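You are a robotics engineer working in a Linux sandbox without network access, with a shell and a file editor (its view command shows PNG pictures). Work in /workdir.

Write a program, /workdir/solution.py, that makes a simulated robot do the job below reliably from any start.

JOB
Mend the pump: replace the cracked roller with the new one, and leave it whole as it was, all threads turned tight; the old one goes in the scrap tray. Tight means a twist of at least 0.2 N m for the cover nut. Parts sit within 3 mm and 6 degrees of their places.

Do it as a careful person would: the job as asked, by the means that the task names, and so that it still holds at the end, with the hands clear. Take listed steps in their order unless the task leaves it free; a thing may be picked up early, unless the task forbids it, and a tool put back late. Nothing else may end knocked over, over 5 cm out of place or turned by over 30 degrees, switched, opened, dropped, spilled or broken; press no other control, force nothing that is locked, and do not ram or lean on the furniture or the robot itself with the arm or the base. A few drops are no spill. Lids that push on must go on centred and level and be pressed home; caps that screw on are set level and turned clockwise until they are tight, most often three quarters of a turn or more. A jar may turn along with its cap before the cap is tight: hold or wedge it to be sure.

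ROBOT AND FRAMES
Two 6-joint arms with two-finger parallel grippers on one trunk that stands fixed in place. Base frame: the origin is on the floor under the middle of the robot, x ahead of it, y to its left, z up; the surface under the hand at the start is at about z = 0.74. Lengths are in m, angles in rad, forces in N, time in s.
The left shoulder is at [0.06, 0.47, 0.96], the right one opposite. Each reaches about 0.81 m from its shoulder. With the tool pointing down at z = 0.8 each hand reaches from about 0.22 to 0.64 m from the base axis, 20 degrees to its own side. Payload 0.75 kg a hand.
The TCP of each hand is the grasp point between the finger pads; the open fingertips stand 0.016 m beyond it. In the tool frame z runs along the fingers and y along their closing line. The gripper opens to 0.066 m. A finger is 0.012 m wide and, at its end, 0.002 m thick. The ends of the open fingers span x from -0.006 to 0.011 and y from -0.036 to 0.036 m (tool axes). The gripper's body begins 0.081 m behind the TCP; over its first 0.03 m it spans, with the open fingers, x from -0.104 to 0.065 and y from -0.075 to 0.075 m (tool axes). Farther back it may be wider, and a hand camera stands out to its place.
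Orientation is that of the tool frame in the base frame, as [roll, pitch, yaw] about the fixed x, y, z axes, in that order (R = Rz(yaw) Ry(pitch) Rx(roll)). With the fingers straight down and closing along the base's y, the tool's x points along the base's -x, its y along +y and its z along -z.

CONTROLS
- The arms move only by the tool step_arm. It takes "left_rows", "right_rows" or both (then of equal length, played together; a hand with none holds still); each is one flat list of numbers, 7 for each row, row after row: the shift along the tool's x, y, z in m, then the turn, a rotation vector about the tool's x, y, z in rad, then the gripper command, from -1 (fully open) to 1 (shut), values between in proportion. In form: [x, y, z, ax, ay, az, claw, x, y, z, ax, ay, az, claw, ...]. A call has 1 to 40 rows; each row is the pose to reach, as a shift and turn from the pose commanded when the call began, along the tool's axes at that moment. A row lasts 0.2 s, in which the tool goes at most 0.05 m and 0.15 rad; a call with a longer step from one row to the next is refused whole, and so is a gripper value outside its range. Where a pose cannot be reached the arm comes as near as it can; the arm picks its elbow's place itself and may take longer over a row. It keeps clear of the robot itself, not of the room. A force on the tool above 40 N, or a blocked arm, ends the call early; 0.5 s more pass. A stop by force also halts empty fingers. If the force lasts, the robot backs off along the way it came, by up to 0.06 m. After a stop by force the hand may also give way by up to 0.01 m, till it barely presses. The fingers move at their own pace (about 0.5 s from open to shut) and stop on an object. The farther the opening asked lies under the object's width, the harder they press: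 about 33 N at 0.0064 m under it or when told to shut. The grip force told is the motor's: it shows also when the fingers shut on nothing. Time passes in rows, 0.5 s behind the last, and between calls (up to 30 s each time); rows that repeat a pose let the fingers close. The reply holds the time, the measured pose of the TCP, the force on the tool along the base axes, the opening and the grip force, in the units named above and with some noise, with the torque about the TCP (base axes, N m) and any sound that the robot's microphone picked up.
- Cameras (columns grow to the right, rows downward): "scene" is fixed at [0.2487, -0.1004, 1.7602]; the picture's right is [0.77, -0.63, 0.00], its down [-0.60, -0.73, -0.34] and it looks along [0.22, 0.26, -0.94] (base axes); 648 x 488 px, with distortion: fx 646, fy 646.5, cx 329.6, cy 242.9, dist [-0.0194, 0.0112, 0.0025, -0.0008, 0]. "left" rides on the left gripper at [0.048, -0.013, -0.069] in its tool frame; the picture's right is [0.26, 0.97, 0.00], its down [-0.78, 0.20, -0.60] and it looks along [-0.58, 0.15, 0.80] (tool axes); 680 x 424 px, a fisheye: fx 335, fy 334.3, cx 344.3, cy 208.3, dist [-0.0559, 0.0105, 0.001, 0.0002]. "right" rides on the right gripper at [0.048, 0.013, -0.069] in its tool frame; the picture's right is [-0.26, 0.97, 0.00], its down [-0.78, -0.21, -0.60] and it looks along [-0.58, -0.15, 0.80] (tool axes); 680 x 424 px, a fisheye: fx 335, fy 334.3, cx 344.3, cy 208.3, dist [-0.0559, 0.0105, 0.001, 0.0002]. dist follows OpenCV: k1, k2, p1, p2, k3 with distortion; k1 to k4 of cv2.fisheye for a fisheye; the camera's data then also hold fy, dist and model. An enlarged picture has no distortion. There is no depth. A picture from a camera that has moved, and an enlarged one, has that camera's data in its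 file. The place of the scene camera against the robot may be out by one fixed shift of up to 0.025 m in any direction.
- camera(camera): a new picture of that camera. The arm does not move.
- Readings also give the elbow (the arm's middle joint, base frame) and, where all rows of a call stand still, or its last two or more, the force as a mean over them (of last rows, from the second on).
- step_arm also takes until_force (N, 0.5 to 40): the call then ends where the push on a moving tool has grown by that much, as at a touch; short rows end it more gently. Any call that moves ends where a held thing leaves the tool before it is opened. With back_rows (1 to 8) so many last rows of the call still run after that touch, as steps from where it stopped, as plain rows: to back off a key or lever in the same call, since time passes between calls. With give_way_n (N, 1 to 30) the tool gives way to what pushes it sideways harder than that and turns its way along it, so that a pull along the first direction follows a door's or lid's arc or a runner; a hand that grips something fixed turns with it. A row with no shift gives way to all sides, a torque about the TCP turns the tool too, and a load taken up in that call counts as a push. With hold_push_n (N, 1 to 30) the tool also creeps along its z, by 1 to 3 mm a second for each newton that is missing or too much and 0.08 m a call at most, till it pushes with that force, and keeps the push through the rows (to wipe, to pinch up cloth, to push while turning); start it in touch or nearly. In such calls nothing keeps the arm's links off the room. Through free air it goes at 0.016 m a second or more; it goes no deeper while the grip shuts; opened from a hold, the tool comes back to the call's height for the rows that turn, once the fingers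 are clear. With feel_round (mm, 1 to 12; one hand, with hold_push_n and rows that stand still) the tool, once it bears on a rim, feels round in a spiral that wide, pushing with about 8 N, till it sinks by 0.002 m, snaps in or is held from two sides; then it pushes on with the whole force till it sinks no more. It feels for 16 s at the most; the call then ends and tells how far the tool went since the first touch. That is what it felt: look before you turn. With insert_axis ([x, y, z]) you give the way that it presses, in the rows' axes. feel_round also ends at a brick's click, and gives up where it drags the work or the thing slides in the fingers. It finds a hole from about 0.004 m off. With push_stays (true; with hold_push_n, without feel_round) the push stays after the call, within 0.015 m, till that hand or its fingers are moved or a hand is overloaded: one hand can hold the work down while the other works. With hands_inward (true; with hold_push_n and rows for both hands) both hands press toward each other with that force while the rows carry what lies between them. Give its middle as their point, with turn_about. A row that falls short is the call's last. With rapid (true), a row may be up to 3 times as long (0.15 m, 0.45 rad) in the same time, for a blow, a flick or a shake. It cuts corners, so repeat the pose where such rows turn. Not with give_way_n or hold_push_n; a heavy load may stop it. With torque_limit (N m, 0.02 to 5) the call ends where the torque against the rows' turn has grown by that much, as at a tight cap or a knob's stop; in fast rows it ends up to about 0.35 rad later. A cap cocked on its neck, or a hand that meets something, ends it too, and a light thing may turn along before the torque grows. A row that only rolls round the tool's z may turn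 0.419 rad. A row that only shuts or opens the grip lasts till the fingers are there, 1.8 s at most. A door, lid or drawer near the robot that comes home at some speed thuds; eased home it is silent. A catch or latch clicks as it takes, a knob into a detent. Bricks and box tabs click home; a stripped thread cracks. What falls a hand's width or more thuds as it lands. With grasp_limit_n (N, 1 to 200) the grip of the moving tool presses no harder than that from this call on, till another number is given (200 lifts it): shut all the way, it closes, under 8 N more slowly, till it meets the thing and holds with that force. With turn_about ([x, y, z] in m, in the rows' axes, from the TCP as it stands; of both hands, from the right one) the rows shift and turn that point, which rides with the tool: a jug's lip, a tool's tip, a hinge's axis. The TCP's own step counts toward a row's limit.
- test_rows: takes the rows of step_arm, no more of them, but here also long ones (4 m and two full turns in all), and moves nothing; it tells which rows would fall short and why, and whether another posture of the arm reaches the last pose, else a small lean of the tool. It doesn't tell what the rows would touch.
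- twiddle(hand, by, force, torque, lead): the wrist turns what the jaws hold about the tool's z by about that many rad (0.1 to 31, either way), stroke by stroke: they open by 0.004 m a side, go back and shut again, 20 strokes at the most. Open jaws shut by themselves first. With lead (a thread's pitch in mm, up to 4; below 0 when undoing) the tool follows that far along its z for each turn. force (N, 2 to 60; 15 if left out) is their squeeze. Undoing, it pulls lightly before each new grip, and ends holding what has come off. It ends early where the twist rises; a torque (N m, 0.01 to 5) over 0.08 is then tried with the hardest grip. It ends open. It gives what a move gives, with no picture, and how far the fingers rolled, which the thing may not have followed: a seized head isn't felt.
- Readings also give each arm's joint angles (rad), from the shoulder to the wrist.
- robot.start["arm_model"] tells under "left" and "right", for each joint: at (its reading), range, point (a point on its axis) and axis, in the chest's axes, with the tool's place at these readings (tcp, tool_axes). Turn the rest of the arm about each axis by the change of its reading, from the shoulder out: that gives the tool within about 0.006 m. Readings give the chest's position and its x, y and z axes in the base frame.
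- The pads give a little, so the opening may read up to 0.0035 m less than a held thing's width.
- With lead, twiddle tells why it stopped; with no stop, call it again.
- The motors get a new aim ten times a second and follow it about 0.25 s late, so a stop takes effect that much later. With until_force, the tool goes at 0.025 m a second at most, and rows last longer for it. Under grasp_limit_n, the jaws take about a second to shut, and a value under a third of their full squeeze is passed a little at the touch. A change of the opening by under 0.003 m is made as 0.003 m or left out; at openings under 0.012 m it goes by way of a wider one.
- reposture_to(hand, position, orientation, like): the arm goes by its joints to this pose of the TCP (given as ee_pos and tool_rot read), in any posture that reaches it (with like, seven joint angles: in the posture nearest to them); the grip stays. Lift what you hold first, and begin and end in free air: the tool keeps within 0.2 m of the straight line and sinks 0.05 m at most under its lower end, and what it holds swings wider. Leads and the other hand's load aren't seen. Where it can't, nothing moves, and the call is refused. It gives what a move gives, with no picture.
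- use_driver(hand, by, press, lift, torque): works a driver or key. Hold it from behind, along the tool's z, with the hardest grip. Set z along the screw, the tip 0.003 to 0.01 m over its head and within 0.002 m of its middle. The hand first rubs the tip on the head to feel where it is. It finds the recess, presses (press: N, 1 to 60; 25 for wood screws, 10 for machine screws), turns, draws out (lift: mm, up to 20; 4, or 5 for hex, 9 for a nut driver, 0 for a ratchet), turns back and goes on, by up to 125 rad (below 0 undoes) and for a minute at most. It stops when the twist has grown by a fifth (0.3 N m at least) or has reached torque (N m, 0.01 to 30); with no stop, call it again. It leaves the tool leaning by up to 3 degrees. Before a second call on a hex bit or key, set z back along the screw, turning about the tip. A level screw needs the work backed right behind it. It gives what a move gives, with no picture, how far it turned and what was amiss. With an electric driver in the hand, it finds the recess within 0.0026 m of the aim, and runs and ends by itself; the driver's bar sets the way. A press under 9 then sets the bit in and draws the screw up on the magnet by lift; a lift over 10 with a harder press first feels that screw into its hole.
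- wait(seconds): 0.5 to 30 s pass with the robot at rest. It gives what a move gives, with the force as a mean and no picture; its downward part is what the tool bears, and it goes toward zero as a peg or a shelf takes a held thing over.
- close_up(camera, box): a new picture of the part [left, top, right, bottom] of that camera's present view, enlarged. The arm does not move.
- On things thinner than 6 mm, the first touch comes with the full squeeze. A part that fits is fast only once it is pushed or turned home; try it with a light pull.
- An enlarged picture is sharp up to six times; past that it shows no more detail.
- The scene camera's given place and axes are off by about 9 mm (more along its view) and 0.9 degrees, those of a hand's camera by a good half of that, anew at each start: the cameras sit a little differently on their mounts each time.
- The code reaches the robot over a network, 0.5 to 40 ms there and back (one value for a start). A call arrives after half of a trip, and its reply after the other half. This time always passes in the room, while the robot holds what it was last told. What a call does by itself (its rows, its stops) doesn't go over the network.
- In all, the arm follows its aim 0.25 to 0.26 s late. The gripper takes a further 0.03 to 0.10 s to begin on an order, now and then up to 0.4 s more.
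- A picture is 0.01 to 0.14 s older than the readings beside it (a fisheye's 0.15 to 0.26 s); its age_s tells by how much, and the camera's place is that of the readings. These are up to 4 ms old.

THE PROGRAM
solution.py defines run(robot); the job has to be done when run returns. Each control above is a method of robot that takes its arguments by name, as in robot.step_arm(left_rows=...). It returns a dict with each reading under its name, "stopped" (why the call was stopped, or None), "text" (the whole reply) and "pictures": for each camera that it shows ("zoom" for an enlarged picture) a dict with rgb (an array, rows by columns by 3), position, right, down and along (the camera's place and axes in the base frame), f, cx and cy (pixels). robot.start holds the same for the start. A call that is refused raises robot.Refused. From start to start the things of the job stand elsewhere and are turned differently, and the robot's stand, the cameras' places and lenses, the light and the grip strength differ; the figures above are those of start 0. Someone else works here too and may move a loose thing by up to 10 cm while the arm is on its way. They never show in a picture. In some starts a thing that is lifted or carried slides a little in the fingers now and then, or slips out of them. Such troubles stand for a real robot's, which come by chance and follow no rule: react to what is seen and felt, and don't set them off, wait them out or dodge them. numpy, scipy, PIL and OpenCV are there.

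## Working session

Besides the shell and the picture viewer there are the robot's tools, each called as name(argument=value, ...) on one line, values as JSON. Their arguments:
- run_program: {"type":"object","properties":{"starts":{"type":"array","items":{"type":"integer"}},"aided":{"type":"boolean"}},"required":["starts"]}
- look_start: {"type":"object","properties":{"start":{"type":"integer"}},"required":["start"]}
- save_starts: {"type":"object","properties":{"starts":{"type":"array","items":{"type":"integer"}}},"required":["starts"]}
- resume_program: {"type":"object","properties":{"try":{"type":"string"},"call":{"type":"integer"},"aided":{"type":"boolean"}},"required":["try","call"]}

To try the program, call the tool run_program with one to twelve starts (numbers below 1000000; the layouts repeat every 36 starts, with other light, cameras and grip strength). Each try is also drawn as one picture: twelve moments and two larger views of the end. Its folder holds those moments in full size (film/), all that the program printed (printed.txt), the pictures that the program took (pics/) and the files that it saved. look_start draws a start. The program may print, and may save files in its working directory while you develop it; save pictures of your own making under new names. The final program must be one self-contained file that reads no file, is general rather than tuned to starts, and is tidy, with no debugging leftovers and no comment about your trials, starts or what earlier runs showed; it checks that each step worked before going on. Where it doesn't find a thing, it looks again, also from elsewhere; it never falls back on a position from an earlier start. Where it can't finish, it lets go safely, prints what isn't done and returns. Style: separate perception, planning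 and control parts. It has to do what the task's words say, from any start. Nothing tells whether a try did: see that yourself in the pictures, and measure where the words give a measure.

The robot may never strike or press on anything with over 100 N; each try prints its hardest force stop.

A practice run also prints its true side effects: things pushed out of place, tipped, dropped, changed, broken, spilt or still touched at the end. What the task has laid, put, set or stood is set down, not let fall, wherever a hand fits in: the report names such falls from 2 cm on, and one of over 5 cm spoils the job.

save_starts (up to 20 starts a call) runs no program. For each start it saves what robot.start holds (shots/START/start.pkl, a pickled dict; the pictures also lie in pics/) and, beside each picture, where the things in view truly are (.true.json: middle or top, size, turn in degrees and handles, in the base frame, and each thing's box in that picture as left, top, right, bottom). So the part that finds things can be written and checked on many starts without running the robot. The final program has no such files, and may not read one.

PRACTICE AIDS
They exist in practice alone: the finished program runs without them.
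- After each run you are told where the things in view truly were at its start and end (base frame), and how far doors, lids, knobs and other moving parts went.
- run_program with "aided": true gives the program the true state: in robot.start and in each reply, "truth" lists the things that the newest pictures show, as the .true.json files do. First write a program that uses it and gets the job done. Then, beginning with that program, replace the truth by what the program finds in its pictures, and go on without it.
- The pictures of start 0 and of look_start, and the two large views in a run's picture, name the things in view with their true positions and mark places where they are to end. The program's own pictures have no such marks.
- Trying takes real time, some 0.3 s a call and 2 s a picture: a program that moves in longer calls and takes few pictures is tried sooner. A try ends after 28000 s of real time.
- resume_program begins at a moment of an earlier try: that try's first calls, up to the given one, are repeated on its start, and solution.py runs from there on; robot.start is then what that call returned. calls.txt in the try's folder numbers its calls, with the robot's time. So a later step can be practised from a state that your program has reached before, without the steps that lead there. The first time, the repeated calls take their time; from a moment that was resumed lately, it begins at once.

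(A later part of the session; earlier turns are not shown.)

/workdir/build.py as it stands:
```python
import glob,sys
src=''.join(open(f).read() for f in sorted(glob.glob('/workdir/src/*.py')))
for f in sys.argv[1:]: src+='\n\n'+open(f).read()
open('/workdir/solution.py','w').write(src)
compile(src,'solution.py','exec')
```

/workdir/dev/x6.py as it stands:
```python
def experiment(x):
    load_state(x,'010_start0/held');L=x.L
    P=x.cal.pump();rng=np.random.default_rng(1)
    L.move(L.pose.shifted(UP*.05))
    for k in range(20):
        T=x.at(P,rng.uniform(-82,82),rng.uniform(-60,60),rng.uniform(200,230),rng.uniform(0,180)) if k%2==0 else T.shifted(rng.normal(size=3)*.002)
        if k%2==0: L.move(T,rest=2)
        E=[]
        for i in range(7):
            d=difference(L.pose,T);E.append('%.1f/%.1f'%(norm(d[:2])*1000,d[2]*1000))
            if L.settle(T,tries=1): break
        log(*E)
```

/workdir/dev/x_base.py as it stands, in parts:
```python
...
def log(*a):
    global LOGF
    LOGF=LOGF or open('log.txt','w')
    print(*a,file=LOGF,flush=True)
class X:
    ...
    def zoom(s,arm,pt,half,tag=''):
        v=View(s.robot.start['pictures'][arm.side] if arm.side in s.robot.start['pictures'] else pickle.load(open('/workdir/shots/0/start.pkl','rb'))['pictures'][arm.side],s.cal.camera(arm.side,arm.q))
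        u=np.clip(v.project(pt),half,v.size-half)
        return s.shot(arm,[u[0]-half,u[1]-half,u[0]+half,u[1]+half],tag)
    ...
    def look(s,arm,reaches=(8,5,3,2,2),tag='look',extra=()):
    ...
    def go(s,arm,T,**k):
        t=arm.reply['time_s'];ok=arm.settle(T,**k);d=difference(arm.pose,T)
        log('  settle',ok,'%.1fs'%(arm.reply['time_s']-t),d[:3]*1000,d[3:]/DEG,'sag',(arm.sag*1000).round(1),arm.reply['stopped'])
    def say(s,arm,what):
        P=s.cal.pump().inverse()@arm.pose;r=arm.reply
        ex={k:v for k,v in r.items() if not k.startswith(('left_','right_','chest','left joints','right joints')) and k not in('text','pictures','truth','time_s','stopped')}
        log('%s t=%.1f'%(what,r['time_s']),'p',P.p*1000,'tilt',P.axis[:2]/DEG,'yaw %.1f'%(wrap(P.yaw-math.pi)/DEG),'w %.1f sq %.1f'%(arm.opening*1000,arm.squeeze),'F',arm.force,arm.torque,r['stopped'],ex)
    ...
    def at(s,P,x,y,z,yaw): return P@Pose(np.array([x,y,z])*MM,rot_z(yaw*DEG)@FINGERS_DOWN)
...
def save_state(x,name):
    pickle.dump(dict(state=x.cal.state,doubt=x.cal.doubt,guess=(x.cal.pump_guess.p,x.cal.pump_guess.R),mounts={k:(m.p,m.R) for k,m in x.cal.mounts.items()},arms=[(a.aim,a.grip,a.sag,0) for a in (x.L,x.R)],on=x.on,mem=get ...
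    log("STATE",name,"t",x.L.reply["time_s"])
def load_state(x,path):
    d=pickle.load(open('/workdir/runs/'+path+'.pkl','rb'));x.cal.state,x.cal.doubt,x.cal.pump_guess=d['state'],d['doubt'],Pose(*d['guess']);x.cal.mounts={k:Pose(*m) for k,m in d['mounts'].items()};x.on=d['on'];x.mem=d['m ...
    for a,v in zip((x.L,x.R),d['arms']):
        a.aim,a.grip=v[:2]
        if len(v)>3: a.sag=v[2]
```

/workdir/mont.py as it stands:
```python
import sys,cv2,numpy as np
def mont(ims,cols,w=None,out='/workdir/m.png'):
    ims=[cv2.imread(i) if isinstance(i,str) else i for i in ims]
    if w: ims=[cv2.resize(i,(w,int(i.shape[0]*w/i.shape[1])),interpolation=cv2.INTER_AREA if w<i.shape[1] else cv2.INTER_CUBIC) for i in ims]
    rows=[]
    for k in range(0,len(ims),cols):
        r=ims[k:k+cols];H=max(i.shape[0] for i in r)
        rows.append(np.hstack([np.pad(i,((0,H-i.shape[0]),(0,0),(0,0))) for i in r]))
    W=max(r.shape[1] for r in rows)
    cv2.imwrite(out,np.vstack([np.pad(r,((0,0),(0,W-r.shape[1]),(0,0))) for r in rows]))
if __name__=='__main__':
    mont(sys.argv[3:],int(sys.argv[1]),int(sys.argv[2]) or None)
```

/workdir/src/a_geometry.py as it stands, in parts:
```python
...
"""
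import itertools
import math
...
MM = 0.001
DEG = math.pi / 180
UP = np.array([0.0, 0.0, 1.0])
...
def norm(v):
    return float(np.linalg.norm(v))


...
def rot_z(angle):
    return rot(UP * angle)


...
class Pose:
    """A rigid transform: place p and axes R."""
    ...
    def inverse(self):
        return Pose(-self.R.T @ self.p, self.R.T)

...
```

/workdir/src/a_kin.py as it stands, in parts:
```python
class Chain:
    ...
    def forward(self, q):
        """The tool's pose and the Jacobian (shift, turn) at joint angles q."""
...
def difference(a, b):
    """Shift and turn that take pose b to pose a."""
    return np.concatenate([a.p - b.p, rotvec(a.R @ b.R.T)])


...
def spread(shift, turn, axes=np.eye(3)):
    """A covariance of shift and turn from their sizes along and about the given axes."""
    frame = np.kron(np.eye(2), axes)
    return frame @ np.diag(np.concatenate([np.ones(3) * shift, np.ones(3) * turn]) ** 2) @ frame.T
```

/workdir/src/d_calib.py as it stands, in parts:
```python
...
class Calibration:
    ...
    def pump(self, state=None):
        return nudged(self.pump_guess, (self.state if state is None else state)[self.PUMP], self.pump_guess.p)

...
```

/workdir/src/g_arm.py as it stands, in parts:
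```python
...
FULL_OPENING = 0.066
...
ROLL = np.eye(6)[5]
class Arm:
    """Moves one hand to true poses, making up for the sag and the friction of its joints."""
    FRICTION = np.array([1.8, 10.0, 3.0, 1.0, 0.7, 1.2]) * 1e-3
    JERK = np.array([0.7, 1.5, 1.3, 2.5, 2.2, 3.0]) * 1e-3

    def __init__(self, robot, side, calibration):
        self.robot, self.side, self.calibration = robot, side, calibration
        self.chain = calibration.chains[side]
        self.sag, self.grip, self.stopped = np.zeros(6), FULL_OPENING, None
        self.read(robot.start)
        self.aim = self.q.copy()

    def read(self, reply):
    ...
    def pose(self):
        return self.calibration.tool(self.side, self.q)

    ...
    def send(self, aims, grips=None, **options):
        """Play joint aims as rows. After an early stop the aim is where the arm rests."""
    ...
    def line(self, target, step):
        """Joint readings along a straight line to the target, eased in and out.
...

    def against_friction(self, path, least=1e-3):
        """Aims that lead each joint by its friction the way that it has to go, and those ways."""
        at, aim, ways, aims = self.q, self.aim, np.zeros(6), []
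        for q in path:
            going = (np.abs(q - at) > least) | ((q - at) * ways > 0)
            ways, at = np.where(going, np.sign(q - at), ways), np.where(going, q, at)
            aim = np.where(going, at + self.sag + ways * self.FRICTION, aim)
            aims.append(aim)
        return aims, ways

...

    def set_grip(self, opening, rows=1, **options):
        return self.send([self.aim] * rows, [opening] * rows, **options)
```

resume_program(try="010_start0", call=167)

```text
start 0: the program ran to its end; ended at 462 s after 133 calls; force stops 0; side effects: none; picture: runs/017_start0/film.png
truly, at the start (base frame, m): pump drive middle [0.398, 0.117, 0.821], turned -95.0 degrees; roller middle [0.555, 0.234, 0.765], turned 161.0 degrees; roller middle [0.409, 0.094, 0.847], turned -95.0 degrees; roller plate middle [0.398, 0.117, 0.872], turned -95.0 degrees; pump cover middle [0.398, 0.117, 0.884], turned -95.0 degrees; shaft cap middle [0.398, 0.117, 0.891], turned -95.0 degrees; cover nut middle [0.406, 0.198, 0.858], turned -95.0 degrees; cover nut middle [0.391, 0.035, 0.858], turned -95.0 degrees; cracked roller middle [0.373, 0.119, 0.847], turned -95.0 degrees; scrap top [0.528, -0.071, 0.754], turned -92.0 degrees; blue kit board middle [0.435, 0.162, 0.745], turned -92.0 degrees; sample label middle [0.536, -0.235, 0.815], turned -90.0 degrees; scrap tray middle [0.528, -0.071, 0.763], turned -92.0 degrees; brown mailer left inner wall middle [0.415, -0.331, 0.741], turned to 0.0 degrees (shut 90.0, open 0.0); label feeder middle [0.571, -0.235, 0.777], turned -90.0 degrees
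truly, at the end (base frame, m): pump drive middle [0.399, 0.116, 0.821], turned -95.0 degrees; roller middle [0.555, 0.234, 0.765], turned 161.0 degrees; roller middle [0.409, 0.094, 0.847], turned -95.0 degrees; roller middle [0.413, 0.137, 0.847], turned -95.0 degrees; roller plate middle [0.399, 0.116, 0.872], turned -95.0 degrees; pump cover middle [0.399, 0.116, 0.884], turned -95.0 degrees; shaft cap middle [0.399, 0.116, 0.891], turned -95.0 degrees; cover nut middle [0.406, 0.198, 0.864], turned 15.0 degrees; cover nut middle [0.391, 0.035, 0.858], turned -95.0 degrees; cracked roller middle [0.374, 0.119, 0.847], turned -95.0 degrees; scrap top [0.528, -0.071, 0.754], turned -92.0 degrees; blue kit board middle [0.435, 0.162, 0.745], turned -92.0 degrees; scrap tray middle [0.528, -0.071, 0.763], turned -92.0 degrees; brown mailer left front ear middle [0.318, -0.405, 0.741], turned to -0.0 degrees (shut 90.0, open 0.0); sample label middle [0.536, -0.235, 0.815], turned -90.0 degrees; brown mailer left wall top middle [0.415, -0.365, 0.741], turned to 0.0 degrees (shut 90.0, open 0.0)
truly, parts that move: brown mailer left inner wall turns from 90 (shut) to 0 (open) degrees: 0 at the start, 0 to 0 on the way, 0 at the end; brown mailer left front ear turns from 90 (shut) to 0 (open) degrees: -0 at the start, -0 to -0 on the way, -0 at the end; brown mailer left wall top turns from 90 (shut) to 0 (open) degrees: 0 at the start, 0 to 0 on the way, 0 at the end
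```

```bash
cd /workdir; cat runs/017_start0/log.txt | sed 's/  */ /g'
```

```text
1.3/-0.2 0.7/0.0 0.7/0.0 0.7/-0.1 0.6/-0.1 0.6/0.0 0.5/0.1
2.4/0.0 0.7/-0.0 0.6/0.1 1.4/0.4 0.8/1.5 0.1/0.0
1.1/-1.1 0.6/-0.3 0.5/-0.0 0.5/0.3 0.5/0.5 0.6/0.7 0.4/-0.2
2.0/0.1 1.3/0.5 0.4/0.3
1.5/0.3 0.8/0.4 0.7/-0.4 1.2/-0.1 0.5/0.7 0.5/0.6 0.7/0.4
1.5/0.3 1.1/0.5 0.8/-0.6 0.6/-0.6 0.4/-0.6
0.7/-2.6 0.6/-1.7 0.7/1.5 0.1/1.6 0.1/1.5 0.3/1.2 0.2/0.9
4.0/1.7 0.5/-0.3 0.3/-1.8 0.2/-1.6 0.0/-1.4 0.3/-1.0 0.3/1.5
1.0/-0.0 0.7/-0.0 0.7/-0.0 0.7/-0.0 0.6/0.1 0.8/0.3 1.6/-0.8
3.8/-3.6 1.9/-1.5 1.1/-0.9 0.6/-0.4 0.8/-0.2 0.8/-0.2 0.6/-0.0
2.0/2.0 1.9/0.1 1.0/-0.4 0.9/-0.3 1.3/-1.3 1.3/-1.1 1.2/-0.4
0.1/2.4 1.3/2.3 0.2/1.8 0.6/1.7 0.6/1.5 0.7/0.2 0.1/-2.1
0.1/0.2
0.3/1.2 1.0/0.5 0.2/0.3
1.0/0.4 1.1/0.1 1.5/0.2 1.4/-0.3 0.9/-1.0 0.8/-1.0 0.7/-2.6
1.8/-2.3 1.2/2.0 1.4/0.2 0.4/0.3
0.8/1.8 2.8/5.6 23.8/-3.4 4.4/16.9 9.9/6.5 2.5/4.1 0.5/-3.1
0.7/-3.6 0.7/12.4 5.5/3.1 0.2/1.8 1.6/-4.4 0.5/-4.3 0.2/0.2
3.3/-3.9 1.1/-4.3 0.6/-0.2 0.5/-0.1 0.8/-1.6 0.5/0.2 0.4/0.3
1.4/3.6 1.2/-0.1 1.1/1.1 1.6/0.8 1.5/0.9 0.4/1.2 0.4/-2.8
```

```bash
cd /workdir; python3 - <<'EOF'
s=open('/workdir/src/g_arm.py').read()
old=s[s.index("    def against_friction("):s.index("    def set_grip(")]
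new='''    def against_friction(self, path):
        """Aims that lead each joint by its friction the way that it has to go."""
        turning_point, aims = self.q, []
        for q in path:
            ahead = (q - turning_point) * self.ways > 0
            going = ahead | (np.abs(q - turning_point) > 0.7e-3)
            self.ways = np.where(going, np.sign(q - turning_point), self.ways)
            turning_point = np.where(going, q, turning_point)
            aims.append(q + self.sag + self.ways * self.FRICTION)
        return aims

    def follow(self, path, rest=1, free=True, **options):
        """Go along a path; in free air, learn the sag from where the joints come to rest."""
        aims = self.against_friction(path)
        aims = aims + aims[-1:] * rest
        for first in range(0, len(aims), 40):
            if not self.send(aims[first:first + 40], **options):
                return False
        if free and rest:
            self.sag = np.clip(self.aim - self.q - self.ways * self.FRICTION, -0.05, 0.05)
        return True

    def move(self, target, step=0.03, rest=2, **options):
        return self.follow(self.line(target, step), rest, **options)

    def settle(self, target, within=0.6 * MM, height=1.5 * MM, tries=6):
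        """Go to a pose and correct till the readings agree with it."""
        change = difference(target, self.pose)
        if (norm(change[:3]) > 5 * MM or norm(change[3:]) > 2 * DEG) and not self.move(target, 0.02):
            return False
        scale = 1 / np.array([within, within, height, 0.8 * DEG, 0.8 * DEG, 0.8 * DEG])
        for left in range(tries, -1, -1):
            miss = difference(target, self.pose) * scale
            if max(norm(miss[:2]), abs(miss[2]), norm(miss[3:])) < 1:
                return True
            slopes = self.chain.forward(self.q)[1] * scale[:, None]
            change = np.linalg.solve(slopes.T @ slopes + np.diag(self.CAUTION ** -2), slopes.T @ miss)
            if not left or not self.follow([self.q + 0.85 * change]):
                return False

'''
s=s.replace(old,new)
s=s.replace("JERK = np.array([0.7, 1.5, 1.3, 2.5, 2.2, 3.0]) * 1e-3","CAUTION = np.array([20.0, 20.0, 30.0, 10.0, 15.0, 40.0]) * 1e-3")
s=s.replace("self.sag, self.grip, self.stopped = np.zeros(6), FULL_OPENING, None","self.sag, self.ways = np.zeros(6), np.zeros(6)\n        self.grip, self.stopped = FULL_OPENING, None")
s=s.replace("[1.8, 10.0, 3.0, 1.0, 0.7, 1.2]","[2.0, 10.5, 3.2, 1.0, 0.7, 1.2]")
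open('/workdir/src/g_arm.py','w').write(s)
s=open('/workdir/dev/x_base.py').read()
s=s.replace("(a.aim,a.grip,a.sag,0) for","(a.aim,a.grip,a.sag,a.ways) for").replace("a.sag=v[2]","a.sag,a.ways=v[2:]")
open('/workdir/dev/x_base.py','w').write(s)
EOF
sed -i 's/^import itertools$//' src/a_geometry.py; sed -i '7{/^$/d}' src/a_geometry.py; head -12 src/a_geometry.py
sed -i "s/log(\*E)/log(*E,'reach %d'%(L.chain.spare_reach(T)*1000))/" dev/x6.py; python3 build.py dev/x_base.py dev/x6.py
```

```text
"""Mend the dosing pump: swap the cracked roller for the new one and close the pump up again.

Parts of the program: geometry, shapes of the things, perception, planning, control, the job.
All poses are in the base frame as the working arm reads it. The hand camera tells where the
pump and the parts lie in that frame, afresh at every place, which cancels the arm's own errors.
"""
import math
from dataclasses import dataclass, field, replace

import cv2
import numpy as np
from scipy import ndimage
```

resume_program(try="010_start0", call=167)

```text
start 0: the program ran to its end; ended at 404 s after 73 calls; force stops 0; side effects: none; picture: runs/018_start0/film.png
truly, at the start (base frame, m): pump drive middle [0.398, 0.117, 0.821], turned -95.0 degrees; roller middle [0.555, 0.234, 0.765], turned 161.0 degrees; roller middle [0.409, 0.094, 0.847], turned -95.0 degrees; roller plate middle [0.398, 0.117, 0.872], turned -95.0 degrees; pump cover middle [0.398, 0.117, 0.884], turned -95.0 degrees; shaft cap middle [0.398, 0.117, 0.891], turned -95.0 degrees; cover nut middle [0.406, 0.198, 0.858], turned -95.0 degrees; cover nut middle [0.391, 0.035, 0.858], turned -95.0 degrees; cracked roller middle [0.373, 0.119, 0.847], turned -95.0 degrees; scrap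 top [0.528, -0.071, 0.754], turned -92.0 degrees; blue kit board middle [0.435, 0.162, 0.745], turned -92.0 degrees; sample label middle [0.536, -0.235, 0.815], turned -90.0 degrees; scrap tray middle [0.528, -0.071, 0.763], turned -92.0 degrees; brown mailer left inner wall middle [0.415, -0.331, 0.741], turned to 0.0 degrees (shut 90.0, open 0.0); label feeder middle [0.571, -0.235, 0.777], turned -90.0 degrees
truly, at the end (base frame, m): pump drive middle [0.399, 0.116, 0.821], turned -95.0 degrees; roller middle [0.555, 0.234, 0.765], turned 161.0 degrees; roller middle [0.409, 0.094, 0.847], turned -95.0 degrees; roller middle [0.413, 0.137, 0.847], turned -95.0 degrees; roller plate middle [0.399, 0.116, 0.872], turned -95.0 degrees; pump cover middle [0.399, 0.116, 0.884], turned -95.0 degrees; shaft cap middle [0.399, 0.116, 0.891], turned -95.0 degrees; cover nut middle [0.406, 0.198, 0.864], turned 15.0 degrees; cover nut middle [0.391, 0.035, 0.858], turned -95.0 degrees; cracked roller middle [0.374, 0.119, 0.847], turned -95.0 degrees; scrap top [0.528, -0.071, 0.754], turned -92.0 degrees; blue kit board middle [0.435, 0.162, 0.745], turned -92.0 degrees; scrap tray middle [0.528, -0.071, 0.763], turned -92.0 degrees; brown mailer left front ear middle [0.318, -0.405, 0.741], turned to -0.0 degrees (shut 90.0, open 0.0); sample label middle [0.536, -0.235, 0.815], turned -90.0 degrees; brown mailer left wall top middle [0.415, -0.365, 0.741], turned to 0.0 degrees (shut 90.0, open 0.0)
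truly, parts that move: brown mailer left inner wall turns from 90 (shut) to 0 (open) degrees: 0 at the start, 0 to 0 on the way, 0 at the end; brown mailer left front ear turns from 90 (shut) to 0 (open) degrees: -0 at the start, -0 to -0 on the way, -0 at the end; brown mailer left wall top turns from 90 (shut) to 0 (open) degrees: 0 at the start, 0 to 0 on the way, 0 at the end
```

```bash
cd /workdir; cat runs/018_start0/log.txt | sed 's/  */ /g'
```

```text
0.5/1.2 reach 33
2.2/2.3 2.1/0.6 0.3/-1.6 reach 33
1.3/2.1 reach 80
1.5/0.3 1.8/0.3 1.0/0.3 0.7/0.3 0.7/0.3 reach 79
0.6/-0.5 reach 97
2.2/-0.5 1.3/-0.0 reach 98
1.3/-2.0 reach 86
4.1/2.0 1.6/1.6 0.7/0.7 reach 89
2.8/-1.5 1.2/-1.2 1.1/1.0 1.0/-0.6 0.6/-0.6 reach 57
2.0/-3.8 1.9/0.5 1.1/0.9 1.3/-1.4 1.3/0.1 0.7/0.1 reach 57
2.5/-0.0 2.0/-0.0 reach 62
0.7/1.4 1.0/0.1 1.1/0.4 0.7/0.5 0.6/0.2 reach 63
1.6/0.6 1.3/-0.1 1.3/-0.1 0.8/-0.0 reach 77
0.2/0.4 reach 77
2.0/-0.2 1.0/0.4 1.3/-2.0 1.2/-2.3 0.8/0.6 0.6/0.7 reach 20
1.3/-0.8 1.6/0.0 reach 18
1.6/2.6 0.6/-1.4 4.8/11.7 1.9/3.6 3.1/-6.7 4.4/0.2 0.3/13.1 reach 1
0.5/0.9 reach 1
1.6/9.4 0.7/0.4 reach 23
1.7/3.4 1.7/2.4 0.6/0.1 0.6/-2.1 1.4/-1.6 reach 24
```

```bash
cd /workdir; cat >> dev/x_base.py <<'EOF'
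def roll(L,a,n=None,base=None):
    base=L.aim if base is None else base
    n=n or int(math.ceil(abs(a)/.4));return [base+ROLL*a*(i+1)/n for i in range(n)]
def tp(x,name,near=None):
    t=x.L.reply.get('truth') or x.truth;p=[a for a in t if a['name']=='pump drive']
    if p: x.tpump=Pose(p[0]['centre'][:2]+[.75],rot_z(p[0]['yaw']*DEG))
    return ['%s %s y%d t%d'%(name,(x.tpump.inverse()(a['centre'])*1000).round(0),a['yaw'],a['tilt']) for a in t if a['name']==name]
def doubt_pump(x,s=.7*MM,t=.5*DEG):
    x.cal.doubt[x.cal.PUMP,x.cal.PUMP]+=spread(np.array([s,s,0]),np.array([0,0,t]))
EOF
cat > dev/x8.py <<'EOF'
def experiment(x):
    load_state(x,'010_start0/held');L=x.L
    x.on.discard('nut-1');doubt_pump(x)
    P=x.cal.pump();x.go(L,x.at(P,-82,0,160,0));P=x.look(L)
    x.go(L,x.at(P,-82,0,126,0));L.set_grip(.020,3);x.say(L,'grip');log(tp(x,'cover nut'))
    L.move(x.at(P,-82,0,150,0),.005,free=False);x.say(L,'up');P=x.look(L);log(tp(x,'cover nut'))
    x.zoom(L,L.pose((0,0,.02)),110,'inhand')
    x.go(L,x.at(P,-60,25,185,0));x.look(L);x.zoom(L,P((-.082,0,.105)),50,'stud')
    x.go(L,x.at(P,-82,0,150,0));P=x.look(L);x.go(L,x.at(P,-82,0,138,0));save_state(x,'above')
    for z in (132,129,127,125,123):
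        L.move(x.at(P,-82,0,z,0),.002,free=False);x.say(L,'down');log(tp(x,'cover nut')[:2])
    L.set_grip(.031,2);x.say(L,'open');x.go(L,x.at(P,-82,0,124,30));log(tp(x,'cover nut'))
    for i in range(16):
        a=roll(L,-60*DEG);b=roll(L,60*DEG,base=a[-1])
        A=[L.aim]+a+[a[-1]]*2+b+[b[-1]];G=[.022]*5+[.031]*5
        L.send(A*2+A[:5],G*2+G[:5]);x.say(L,'turn');log(tp(x,'cover nut')[0:2])
        L.send(A[5:],G[5:])
        if i==9: save_state(x,'nearly')
EOF
python3 build.py dev/x_base.py dev/x8.py
```

```text
(no output)
```

resume_program(try="010_start0", call=167, aided=true)

```text
start 0: the program ran to its end; ended at 491 s after 65 calls; force stops 0; side effects: pp nut0 is still touched; picture: runs/019_start0/film.png
truly, at the start (base frame, m): pump drive middle [0.398, 0.117, 0.821], turned -95.0 degrees; roller middle [0.555, 0.234, 0.765], turned 161.0 degrees; roller middle [0.409, 0.094, 0.847], turned -95.0 degrees; roller plate middle [0.398, 0.117, 0.872], turned -95.0 degrees; pump cover middle [0.398, 0.117, 0.884], turned -95.0 degrees; shaft cap middle [0.398, 0.117, 0.891], turned -95.0 degrees; cover nut middle [0.406, 0.198, 0.858], turned -95.0 degrees; cover nut middle [0.391, 0.035, 0.858], turned -95.0 degrees; cracked roller middle [0.373, 0.119, 0.847], turned -95.0 degrees; scrap top [0.528, -0.071, 0.754], turned -92.0 degrees; blue kit board middle [0.435, 0.162, 0.745], turned -92.0 degrees; sample label middle [0.536, -0.235, 0.815], turned -90.0 degrees; scrap tray middle [0.528, -0.071, 0.763], turned -92.0 degrees; brown mailer left inner wall middle [0.415, -0.331, 0.741], turned to 0.0 degrees (shut 90.0, open 0.0); label feeder middle [0.571, -0.235, 0.777], turned -90.0 degrees
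truly, at the end (base frame, m): pump drive middle [0.399, 0.117, 0.821], turned -95.0 degrees; roller middle [0.555, 0.234, 0.765], turned 161.0 degrees; roller middle [0.409, 0.094, 0.847], turned -95.0 degrees; roller middle [0.413, 0.137, 0.847], turned -95.0 degrees; roller plate middle [0.399, 0.117, 0.872], turned -95.0 degrees; pump cover middle [0.399, 0.117, 0.884], turned -95.0 degrees; shaft cap middle [0.399, 0.117, 0.891], turned -95.0 degrees; cover nut middle [0.406, 0.199, 0.858], turned 148.0 degrees; cover nut middle [0.391, 0.035, 0.858], turned -95.0 degrees; cracked roller middle [0.374, 0.119, 0.847], turned -95.0 degrees; scrap top [0.528, -0.071, 0.754], turned -92.0 degrees; blue kit board middle [0.435, 0.162, 0.745], turned -92.0 degrees; scrap tray middle [0.528, -0.071, 0.763], turned -92.0 degrees; brown mailer left front ear middle [0.318, -0.405, 0.741], turned to -0.0 degrees (shut 90.0, open 0.0); brown mailer left wall top middle [0.415, -0.365, 0.741], turned to 0.0 degrees (shut 90.0, open 0.0); brown mailer left inner wall middle [0.415, -0.331, 0.741], turned to 0.0 degrees (shut 90.0, open 0.0)
truly, parts that move: brown mailer left inner wall turns from 90 (shut) to 0 (open) degrees: 0 at the start, 0 to 0 on the way, 0 at the end; brown mailer left front ear turns from 90 (shut) to 0 (open) degrees: -0 at the start, -0 to -0 on the way, -0 at the end; brown mailer left wall top turns from 90 (shut) to 0 (open) degrees: 0 at the start, 0 to 0 on the way, 0 at the end
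```

```bash
cd /workdir; cat runs/019_start0/log.txt | sed 's/  */ /g; s/cover nut//g; s/None {}//'; ls runs/019_start0/pics
```

```text
 settle True 3.8s [-0.46 0.18 -0.71] [-0.1 -0.02 0.35] sag [-3. 1.8 -1.6 -1.9 3.6 -1. ] None
look 0.86 466 change [ 0.16 0.27 -0.2 ] [0.03 0.09 0.03] sd [0.05 0.09 0.09 0.06 0.05 0.05]
 settle True 2.4s [-0.28 0.35 -0.99] [0.14 0.19 0.15] sag [-2.4 4.1 -0.4 -1.9 0.7 -5. ] None
grip t=318.4 p [-82.96 0.31 124.68] tilt [-0.13 -0.17] yaw 0.1 w 24.2 sq 19.1 F [-0.8 1.6 4.5] [0.03 0.01 0.03] 
[' [-83. -0. 114.] y15 t0', ' [ 81. -1. 108.] y-95 t0']
up t=320.7 p [-83.21 -1.23 146.12] tilt [-0.19 -0.38] yaw -0.1 w 24.2 sq 19.3 F [ 0.3 -0.6 -2.1] [-0.06 -0.13 0.02] 
look 0.87 442 change [ 0.25 -0.17 -0.12] [-0.01 -0.01 -0.06] sd [0.04 0.09 0.08 0.06 0.04 0.05]
[' [-83. -1. 136.] y15 t0', ' [ 81. -1. 108.] y-95 t0']
 settle True 6.5s [-0.12 0.16 -0.05] [-0.03 -0.06 0.02] sag [-3. -2.2 -1.1 -1.4 4.9 -2.5] None
look 0.75 347 change [ 0.13 0.57 -0.07] [0.07 0.02 0.09] sd [0.06 0.1 0.14 0.07 0.07 0.05]
 settle True 3.8s [-0.23 0.32 0.71] [0.03 0.1 0.16] sag [-1.9 4.9 0.7 -2.4 -2.3 -7.6] None
look 0.88 447 change [ 0.04 -0.36 0.1 ] [ 0.04 0.04 -0.02] sd [0.04 0.09 0.09 0.06 0.04 0.05]
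 settle True 1.2s [0.45 0.27 0.53] [-0.07 -0.16 -0.01] sag [-1.2 6.8 -0.4 -1.5 -0.2 -6.9] None
STATE above t 332.2
down t=334.2 p [-81.9 -0.18 132.13] tilt [0.03 0.11] yaw -0.1 w 24.2 sq 19.0 F [0.8 0.5 1.8] [ 0.11 0.09 -0.03] 
[' [-81. -0. 121.] y15 t0', ' [ 81. -1. 108.] y-95 t0']
down t=335.5 p [-81.64 0.35 130.23] tilt [0.03 0.11] yaw -0.2 w 24.2 sq 18.9 F [0.6 1.6 3.5] [ 0.05 0.08 -0.01] 
[' [-81. -0. 119.] y15 t0', ' [ 81. -1. 108.] y-95 t0']
down t=336.8 p [-82.17 0.5 128.3 ] tilt [ 0.09 -0.01] yaw -0.1 w 24.2 sq 19.5 F [-0.1 1. 2.1] [ 0.02 0.12 -0.02] 
[' [-82. -0. 118.] y15 t0', ' [ 81. -1. 108.] y-95 t0']
down t=338.2 p [-82.3 0.19 124.89] tilt [-0.13 -0.06] yaw -0.1 w 24.2 sq 19.8 F [-0.5 2.2 5.3] [ 0.01 0.09 -0.03] 
[' [-82. -0. 114.] y16 t0', ' [ 81. -1. 108.] y-95 t0']
down t=339.3 p [-82.31 0.29 124.79] tilt [-0.13 -0.06] yaw -0.1 w 24.2 sq 19.4 F [-1.2 2.4 11.8] [0.12 0.22 0.01] 
[' [-82. -0. 114.] y16 t0', ' [ 81. -1. 108.] y-95 t0']
open t=340.4 p [-80.72 -0.08 122.18] tilt [-0.12 -0.07] yaw -0.1 w 31.2 sq 0.0 F [-0.1 0.6 1. ] [0.08 0.04 0. ] 
 settle True 4.9s [0.45 0.17 0.25] [ 0.12 0.06 -0.13] sag [-2.1 -1.7 0.3 -1.5 -4.1 -0.8] None
[' [-82. -0. 114.] y16 t0', ' [ 81. -1. 108.] y-95 t0']
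turn t=352.4 p [-81. 0.19 125.99] tilt [ 0.17 -0.01] yaw -29.8 w 24.5 sq 12.8 F [-1. 0. -0.7] [-0.02 0. 0.03] 
[' [-81. -0. 114.] y-158 t0', ' [ 82. -1. 108.] y-95 t0']
turn t=361.0 p [-80.16 -0.03 126.9 ] tilt [0.19 0.03] yaw -30.0 w 24.5 sq 12.4 F [-2. 0.1 -0.6] [-0.13 -0.05 0.02] 
[' [-81. -0. 114.] y28 t0', ' [ 82. -1. 108.] y-95 t0']
turn t=370.0 p [-80.05 -0.42 128.49] tilt [ 0.29 -0.02] yaw -30.0 w 24.5 sq 12.4 F [-3.1 1.6 -0.3] [-0.09 -0.04 0.01] 
[' [-81. -0. 113.] y-144 t0', ' [ 82. -1. 108.] y-95 t0']
turn t=378.7 p [-79.89 -0.71 128.42] tilt [0.28 0.14] yaw -29.5 w 24.5 sq 13.2 F [-3.1 0.9 -0.3] [-0.06 0.11 0.06] 
[' [-81. -0. 113.] y44 t0', ' [ 82. -1. 108.] y-95 t0']
turn t=387.3 p [-79.46 -1.08 128.71] tilt [0.34 0.07] yaw -30.2 w 24.7 sq 13.0 F [-4.7 0.8 0.4] [-0.05 -0.05 0.04] 
[' [-81. 1. 112.] y-128 t0', ' [ 82. 0. 108.] y-95 t0']
turn t=396.5 p [-79.01 -1.54 129.51] tilt [0.36 0.08] yaw -29.9 w 24.7 sq 12.9 F [-2.8 1.5 0.8] [0.1 0.1 0.07] 
[' [-81. 1. 112.] y63 t0', ' [ 82. 0. 108.] y-95 t0']
turn t=405.3 p [-79.69 -0.69 129.83] tilt [0.22 0.17] yaw -29.5 w 24.5 sq 11.7 F [-3.9 1.7 -0.3] [-0.09 -0.01 0.09] 
[' [-81. 1. 111.] y-109 t0', ' [ 82. 0. 108.] y-95 t0']
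turn t=414.4 p [-79.43 -1.27 130.33] tilt [0.27 0.14] yaw -29.7 w 24.5 sq 12.8 F [-4. 2.3 0.9] [0.02 0.05 0.04] 
[' [-81. 1. 111.] y80 t0', ' [ 82. 0. 108.] y-95 t0']
turn t=423.8 p [-79.87 -1.21 130.51] tilt [0.36 0.08] yaw -29.8 w 24.5 sq 12.5 F [-4.6 2.3 2. ] [0. 0. 0.03] 
[' [-82. 1. 110.] y-93 t0', ' [ 82. 0. 108.] y-95 t0']
turn t=433.6 p [-79.31 -1.36 130.54] tilt [0.32 0.24] yaw -29.9 w 24.7 sq 12.6 F [-3.4 1.5 1.5] [0.09 0.06 0.04] 
[' [-82. 1. 110.] y106 t0', ' [ 82. 0. 108.] y-95 t0']
STATE nearly t 435.6
turn t=442.6 p [-79.41 -1.47 130.64] tilt [0.32 0.24] yaw -29.9 w 24.5 sq 12.8 F [-3.1 1.4 2.1] [0.07 0.12 0.05] 
[' [-82. 1. 109.] y-66 t0', ' [ 82. 0. 108.] y-95 t0']
turn t=451.8 p [-79.2 -1.45 130.84] tilt [0.32 0.24] yaw -30.0 w 24.5 sq 12.6 F [-3. 0.2 3. ] [0.13 0.11 0.04] 
[' [-82. 1. 109.] y120 t0', ' [ 82. 0. 108.] y-95 t0']
turn t=461.8 p [-79.5 -1.58 131.24] tilt [0.31 0.24] yaw -30.0 w 24.5 sq 12.8 F [-3.9 2.5 2.4] [0.15 0.14 0.02] 
[' [-82. 1. 108.] y-46 t0', ' [ 82. 0. 108.] y-95 t0']
turn t=471.0 p [-79.4 -1.47 131.46] tilt [0.23 0.3 ] yaw -29.8 w 24.5 sq 12.8 F [-4.4 2.8 -0.4] [-0.01 0. 0.09] 
[' [-82. 1. 108.] y180 t0', ' [ 82. 0. 108.] y-95 t0']
turn t=479.9 p [-80.69 -0.68 131.58] tilt [0.14 0.4 ] yaw -30.3 w 24.7 sq 12.1 F [-5.4 3.8 0. ] [-0.05 0.07 -0.02] 
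[' [-82. -0. 108.] y152 t0', ' [ 82. -1. 108.] y-95 t0']
turn t=489.0 p [-77. -0.86 132.51] tilt [0.61 0.73] yaw -30.2 w 20.6 sq 0.1 F [-0.9 -1.2 0.8] [0.04 0.08 0.04] stopped in row 25 (left hand): the held thing left the tool; the commanded pose is now the measured one {'stopped in row 25 (left hand)': 'the held thing left the tool; the commanded pose is now the measured one'}
[' [-82. -0. 108.] y147 t0', ' [ 82. -1. 108.] y-95 t0']
208_left.json
208_left.png
212_left.json
212_left.png
217_left.json
217_left.png
218_zoom.json
218_zoom.png
226_left.json
226_left.png
227_zoom.json
227_zoom.png
231_left.json
231_left.png
```

```bash
cd /workdir; python3 mont.py 3 520 runs/019_start0/pics/{218_zoom,227_zoom,226_left}.png
```

```text
(no output)
```

View /workdir/m.png

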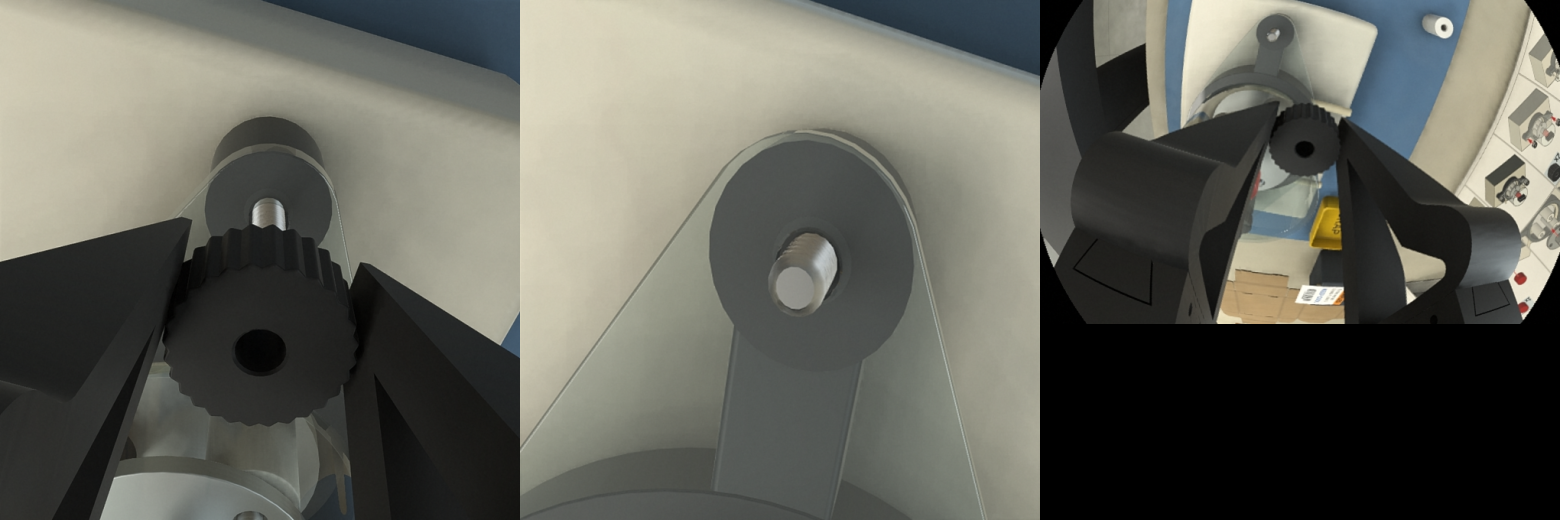

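```bash
cd /workdir
grep -n " 43[3-6]\.\| 4[5-6][0-9]\." runs/019_start0/calls.txt; cat > dev/x9.py <<'EOF'
def experiment(x):
    load_state(x,'019_start0/nearly');L=x.L
    doubt_pump(x);P=x.look(L)
    x.go(L,x.at(P,-82,0,123,30))
    for i in range(14):
        L.set_grip(0,2);x.say(L,'grip')
        ok=L.send(roll(L,-60*DEG,6),torque_limit=.15);x.say(L,'turn');log(tp(x,'cover nut')[0:1])
        if not ok: break
        b=roll(L,60*DEG);L.send([L.aim]*2+b,[.031]*5)
        x.go(L,x.at(P,-82,0,123,30))
    log(L.reply['text'])
    save_state(x,'seat')
    for i in range(12):
        L.send(roll(L,-1.5*DEG,1)*3);x.say(L,'t lead %.1f'%((L.aim-L.q)[5]/DEG));log(tp(x,'cover nut')[0:1],tp(x,'pump drive'))
        if abs(L.torque[2])>.8: break
EOF
python3 build.py dev/x_base.py dev/x9.py
```

```text
219:219 433.6 s step_arm
220:220 435.6 s step_arm
223:223 451.8 s step_arm
224:224 454.4 s step_arm
225:225 461.8 s step_arm
226:226 463.9 s step_arm
```

resume_program(try="019_start0", call=220, aided=true)

```text
start 0: the program ran to its end; ended at 517 s after 63 calls; force stops 0; side effects: pp nut0 is still touched; picture: runs/020_start0/film.png
truly, at the start (base frame, m): pump drive middle [0.398, 0.117, 0.821], turned -95.0 degrees; roller middle [0.555, 0.234, 0.765], turned 161.0 degrees; roller middle [0.409, 0.094, 0.847], turned -95.0 degrees; roller plate middle [0.398, 0.117, 0.872], turned -95.0 degrees; pump cover middle [0.398, 0.117, 0.884], turned -95.0 degrees; shaft cap middle [0.398, 0.117, 0.891], turned -95.0 degrees; cover nut middle [0.406, 0.198, 0.858], turned -95.0 degrees; cover nut middle [0.391, 0.035, 0.858], turned -95.0 degrees; cracked roller middle [0.373, 0.119, 0.847], turned -95.0 degrees; scrap top [0.528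, -0.071, 0.754], turned -92.0 degrees; blue kit board middle [0.435, 0.162, 0.745], turned -92.0 degrees; sample label middle [0.536, -0.235, 0.815], turned -90.0 degrees; scrap tray middle [0.528, -0.071, 0.763], turned -92.0 degrees; brown mailer left inner wall middle [0.415, -0.331, 0.741], turned to 0.0 degrees (shut 90.0, open 0.0); label feeder middle [0.571, -0.235, 0.777], turned -90.0 degrees
truly, at the end (base frame, m): pump drive middle [0.398, 0.117, 0.821], turned -95.0 degrees; roller middle [0.555, 0.234, 0.765], turned 161.0 degrees; roller middle [0.409, 0.094, 0.847], turned -95.0 degrees; roller middle [0.413, 0.137, 0.847], turned -95.0 degrees; roller plate middle [0.399, 0.117, 0.872], turned -95.0 degrees; pump cover middle [0.398, 0.117, 0.884], turned -95.0 degrees; shaft cap middle [0.398, 0.117, 0.891], turned -95.0 degrees; cover nut middle [0.405, 0.199, 0.858], turned 115.0 degrees; cover nut middle [0.391, 0.035, 0.858], turned -95.0 degrees; cracked roller middle [0.374, 0.119, 0.847], turned -95.0 degrees; scrap top [0.528, -0.071, 0.754], turned -92.0 degrees; blue kit board middle [0.435, 0.162, 0.745], turned -92.0 degrees; scrap tray middle [0.528, -0.071, 0.763], turned -92.0 degrees; brown mailer left front ear middle [0.318, -0.405, 0.741], turned to -0.0 degrees (shut 90.0, open 0.0); brown mailer left wall top middle [0.415, -0.365, 0.741], turned to 0.0 degrees (shut 90.0, open 0.0); brown mailer left inner wall middle [0.415, -0.331, 0.741], turned to 0.0 degrees (shut 90.0, open 0.0)
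truly, parts that move: brown mailer left inner wall turns from 90 (shut) to 0 (open) degrees: 0 at the start, 0 to 0 on the way, 0 at the end; brown mailer left front ear turns from 90 (shut) to 0 (open) degrees: -0 at the start, -0 to -0 on the way, -0 at the end; brown mailer left wall top turns from 90 (shut) to 0 (open) degrees: 0 at the start, 0 to 0 on the way, 0 at the end
```

```bash
cd /workdir; cat runs/020_start0/log.txt | grep -v "^right\|^chest\|^left_" | sed 's/  */ /g; s/cover nut//g; s/None {}//; s/tilt \[[^]]*\]//'
```

```text
look 0.77 224 change [-0.14 -0.2 -0.35] [ 0.04 -0.04 0.27] sd [0.09 0.09 0.15 0.08 0.09 0.07]
 settle True 2.1s [-0.06 -0.38 -0.21] [-0.08 -0.05 0.01] sag [-2.1 4.8 1. -2.4 -1.6 -4.6] None
grip t=438.8 p [-81.95 0.06 122.25]  yaw 30.1 w 24.2 sq 33.1 F [ 1.6 -1.3 5.8] [0.04 0.17 0.03] 
turn t=440.6 p [-81.86 0.06 122.13]  yaw -29.6 w 24.2 sq 33.3 F [ 0.3 -0.5 4.3] [-0.07 -0.06 0.02] 
[' [-82. 1. 110.] y46 t0']
 settle True 4.6s [0.54 0.1 0.64] [-0.1 -0.31 0.06] sag [-3.8 2.8 -5.9 0.1 2.9 2.2] None
grip t=447.8 p [-81.55 0.09 123.15]  yaw 30.3 w 24.0 sq 33.5 F [-2.6 1.7 -0.5] [-0.13 0. -0.03] 
turn t=449.6 p [-81.56 -0.01 122.92]  yaw -28.9 w 24.0 sq 32.9 F [-2.7 1.4 -0.1] [-0.05 0.14 0.02] 
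[' [-82. 1. 110.] y-13 t0']
 settle True 0.9s [0.55 0.01 0.61] [-0.06 -0.16 0.47] sag [-3.5 4. -5.8 0.6 3.7 -5.4] None
grip t=453.3 p [-81.68 0.18 123.33]  yaw 30.5 w 24.2 sq 32.8 F [0.1 0.2 0.2] [-0.24 0.12 -0.06] 
turn t=455.1 p [-81.76 -0.02 123.12]  yaw -29.5 w 24.2 sq 32.7 F [ 0.7 -0.3 1. ] [-0.02 -0.12 -0.01] 
[' [-82. 1. 109.] y-72 t0']
 settle True 1.8s [-0.06 -0.26 0.08] [-0.13 0.05 0.08] sag [-4.8 4.7 -6. -1.7 6. -5.5] None
grip t=459.6 p [-81.88 -0.03 122.71]  yaw 30.1 w 24.2 sq 33.5 F [-2.7 -0.3 1.8] [-0.1 -0.3 0.04] 
turn t=461.3 p [-81.87 -0.24 122.49]  yaw -29.4 w 24.2 sq 32.8 F [-1. 0.1 1.8] [-0.03 -0.25 0.03] 
[' [-82. 1. 109.] y-132 t0']
 settle True 1.9s [ 0.25 -0.04 0.44] [ 0.16 0.29 -0.13] sag [-3.9 1.9 -1.3 -1.3 -2.7 -2.8] None
grip t=465.8 p [-81.6 -0. 123.17]  yaw 29.9 w 24.0 sq 33.3 F [-3.4 3.5 -0.6] [-0.12 -0.03 0.02] 
turn t=467.5 p [-81.59 0. 122.97]  yaw -29.5 w 24.0 sq 32.8 F [-4.3 3. 2. ] [-0.02 -0.18 0.01] 
[' [-82. 1. 109.] y169 t0']
 settle True 1.8s [-0.25 0.04 -0.64] [ 0.2 0.19 -0.14] sag [-4.5 -1. 1.6 -0.2 -3.1 -1.1] None
grip t=472.4 p [-82.15 -0.25 122.1 ]  yaw 29.9 w 24.0 sq 32.9 F [ 4.1 -2.3 -0.2] [ 0.24 -0.09 0.01] 
turn t=474.2 p [-82.15 0.04 121.94]  yaw -29.4 w 24.0 sq 32.7 F [ 5.5 -5.2 -0.2] [0.14 0.2 0.05] 
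[' [-82. -0. 109.] y110 t0']
 settle True 0.9s [0.05 0.43 0.2 ] [-0.08 -0.05 -0.04] sag [-3.6 0.7 -0.7 -0.4 -0.3 -0. ] None
grip t=478.4 p [-82.14 -0.26 122.93]  yaw 30.0 w 24.5 sq 33.0 F [-2.6 1.9 0.2] [-0.04 -0.15 0.04] 
turn t=480.1 p [-82.26 -0.07 122.83]  yaw -29.4 w 24.5 sq 32.7 F [0.3 0.8 0.7] [ 0.1 0.05 -0.02] 
[' [-82. -0. 109.] y52 t0']
 settle True 0.0s [-0.05 0.33 0.1 ] [-0.08 -0.05 -0.04] sag [-3.6 0.7 -0.7 -0.4 -0.3 -0. ] None
grip t=482.9 p [-82.04 -0.25 122.83]  yaw 30.2 w 24.0 sq 33.3 F [-2.5 2.3 0.9] [-0.14 0.02 -0.01] 
turn t=484.7 p [-82.15 -0.16 122.72]  yaw -29.1 w 24.0 sq 32.8 F [-0.8 0.2 -0.6] [-0.05 0.17 0.03] 
[' [-82. -0. 109.] y-7 t0']
 settle True 0.0s [ 0.04 -0.07 -0.01] [-0.09 -0.05 0.24] sag [-3.6 0.7 -0.7 -0.4 -0.3 -0. ] None
grip t=487.7 p [-81.74 -0.23 122.63]  yaw 30.4 w 24.0 sq 33.2 F [-2.1 1.8 -0.8] [-0.15 0.14 -0.07] 
turn t=489.5 p [-81.73 -0.43 122.41]  yaw -29.1 w 24.0 sq 32.9 F [ 0.1 -0.6 0.6] [-0.16 -0.05 0.05] 
[' [-82. -0. 108.] y-66 t0']
 settle True 0.0s [-0.16 -0.28 -0.41] [-0.07 -0.05 -0.33] sag [-3.6 0.7 -0.7 -0.4 -0.3 -0. ] None
grip t=492.1 p [-81.73 -0.23 122.33]  yaw 30.0 w 24.5 sq 32.9 F [0.1 0.7 1. ] [-0.01 -0.1 -0.03] 
turn t=493.8 p [-81.71 -0.42 122.12]  yaw -29.0 w 24.5 sq 32.7 F [-0.5 2.3 0.1] [-0.15 0.02 0.07] 
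[' [-82. -0. 108.] y-125 t0']
 settle True 0.0s [-0.16 -0.28 -0.61] [-0.06 -0.05 -0.45] sag [-3.6 0.7 -0.7 -0.4 -0.3 -0. ] None
grip t=496.7 p [-81.73 -0.23 122.13]  yaw 29.8 w 24.0 sq 33.4 F [ 0.8 -0.2 0.7] [ 0.14 -0.17 0.01] 
turn t=498.4 p [-81.74 -0.43 121.9 ]  yaw -29.2 w 24.0 sq 33.1 F [ 2.8 -2.3 1.2] [0.12 0.4 0.05] 
[' [-82. -0. 108.] y176 t0']
 settle True 0.0s [-0.06 -0.18 -0.81] [-0.08 -0.05 0.01] sag [-3.6 0.7 -0.7 -0.4 -0.3 -0. ] None
grip t=501.3 p [-81.84 -0.14 121.93]  yaw 30.3 w 24.0 sq 32.9 F [0.1 0.5 0.4] [ 0.07 -0.25 0. ] 
turn t=503.1 p [-81.72 -0.43 121.82]  yaw -19.1 w 24.0 sq 33.5 F [-1.1 0.7 0.2] [-0.06 -0.08 -0.21] stopped in row 6 (left hand): the torque grew by the amount asked; the commanded pose is now the measured one {'stopped in row 6 (left hand)': 'the torque grew by the amount asked; the commanded pose is now the measured one'}
[' [-82. -0. 108.] y127 t0']
time_s: 503.1
left joints allow a turn about the tool's z of: [1.571, -4.363]
stopped in row 6 (left hand): the torque grew by the amount asked; the commanded pose is now the measured one
STATE seat t 503.1
t lead -1.6 t=504.3 p [-81.73 -0.33 121.91]  yaw -18.9 w 24.0 sq 32.9 F [-1.8 1.3 0. ] [-0.21 -0.21 0.05] 
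[' [-82. -0. 108.] y127 t0'] ['pump drive [ 0. 0. 71.] y-95 t0']
t lead -3.1 t=505.4 p [-81.73 -0.33 121.91]  yaw -18.9 w 24.0 sq 32.8 F [-1.7 -0.3 0.5] [-0.22 -0.32 0.16] 
[' [-82. -0. 108.] y127 t0'] ['pump drive [ 0. 0. 71.] y-95 t0']
t lead -3.8 t=506.5 p [-81.73 -0.33 121.82]  yaw -19.8 w 24.0 sq 33.0 F [-0.3 0.5 2.7] [0.24 0.24 0.21] 
[' [-82. -0. 108.] y126 t0'] ['pump drive [ 0. 0. 71.] y-95 t0']
t lead -3.8 t=507.6 p [-81.74 -0.33 121.81]  yaw -21.2 w 24.0 sq 32.7 F [-0.5 0.1 2.9] [0.18 0.22 0.27] 
[' [-82. -0. 108.] y125 t0'] ['pump drive [ 0. 0. 71.] y-95 t0']
t lead -3.8 t=508.8 p [-81.72 -0.33 121.82]  yaw -22.8 w 24.0 sq 33.2 F [-0.1 -0.8 2.6] [0.16 0.13 0.3 ] 
[' [-82. -0. 108.] y123 t0'] ['pump drive [ 0. 0. 71.] y-95 t0']
t lead -3.9 t=509.9 p [-81.73 -0.33 121.81]  yaw -24.2 w 24.0 sq 32.7 F [ 1. -1.2 0.5] [0.21 0.24 0.3 ] 
[' [-82. -0. 108.] y122 t0'] ['pump drive [ 0. 0. 71.] y-95 t0']
t lead -3.9 t=511.0 p [-81.74 -0.33 121.8 ]  yaw -25.6 w 24.0 sq 33.0 F [ 0. -0.1 -0.1] [-0.09 -0.01 0.3 ] 
[' [-82. -0. 108.] y121 t0'] ['pump drive [ 0. 0. 71.] y-95 t0']
t lead -4.1 t=512.1 p [-81.73 -0.33 121.81]  yaw -26.9 w 23.8 sq 33.3 F [-0.4 0.4 0.6] [0.08 0.1 0.28] 
[' [-82. -0. 108.] y120 t0'] ['pump drive [ 0. 0. 71.] y-95 t0']
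t lead -4.3 t=513.3 p [-81.74 -0.33 121.81]  yaw -28.2 w 23.8 sq 32.7 F [ 0.8 -1. 1.9] [0.13 0.25 0.35] 
[' [-82. -0. 108.] y119 t0'] ['pump drive [ 0. 0. 71.] y-95 t0']
t lead -4.2 t=514.4 p [-81.75 -0.33 121.8 ]  yaw -29.8 w 23.8 sq 33.0 F [ 1.2 -0.4 1.1] [0.01 0.09 0.34] 
[' [-82. -0. 108.] y117 t0'] ['pump drive [ 0. 0. 71.] y-95 t0']
t lead -4.4 t=515.5 p [-81.76 -0.33 121.79]  yaw -31.0 w 23.8 sq 33.2 F [ 2. -0.7 1.5] [0.18 0.29 0.34] 
[' [-82. -0. 108.] y116 t0'] ['pump drive [ 0. 0. 71.] y-95 t0']
t lead -4.5 t=516.6 p [-81.76 -0.34 121.79]  yaw -32.4 w 23.8 sq 32.5 F [ 1. -0.9 2. ] [0.23 0.3 0.36] 
[' [-82. -0. 108.] y115 t0'] ['pump drive [ 0. 0. 71.] y-95 t0']
```

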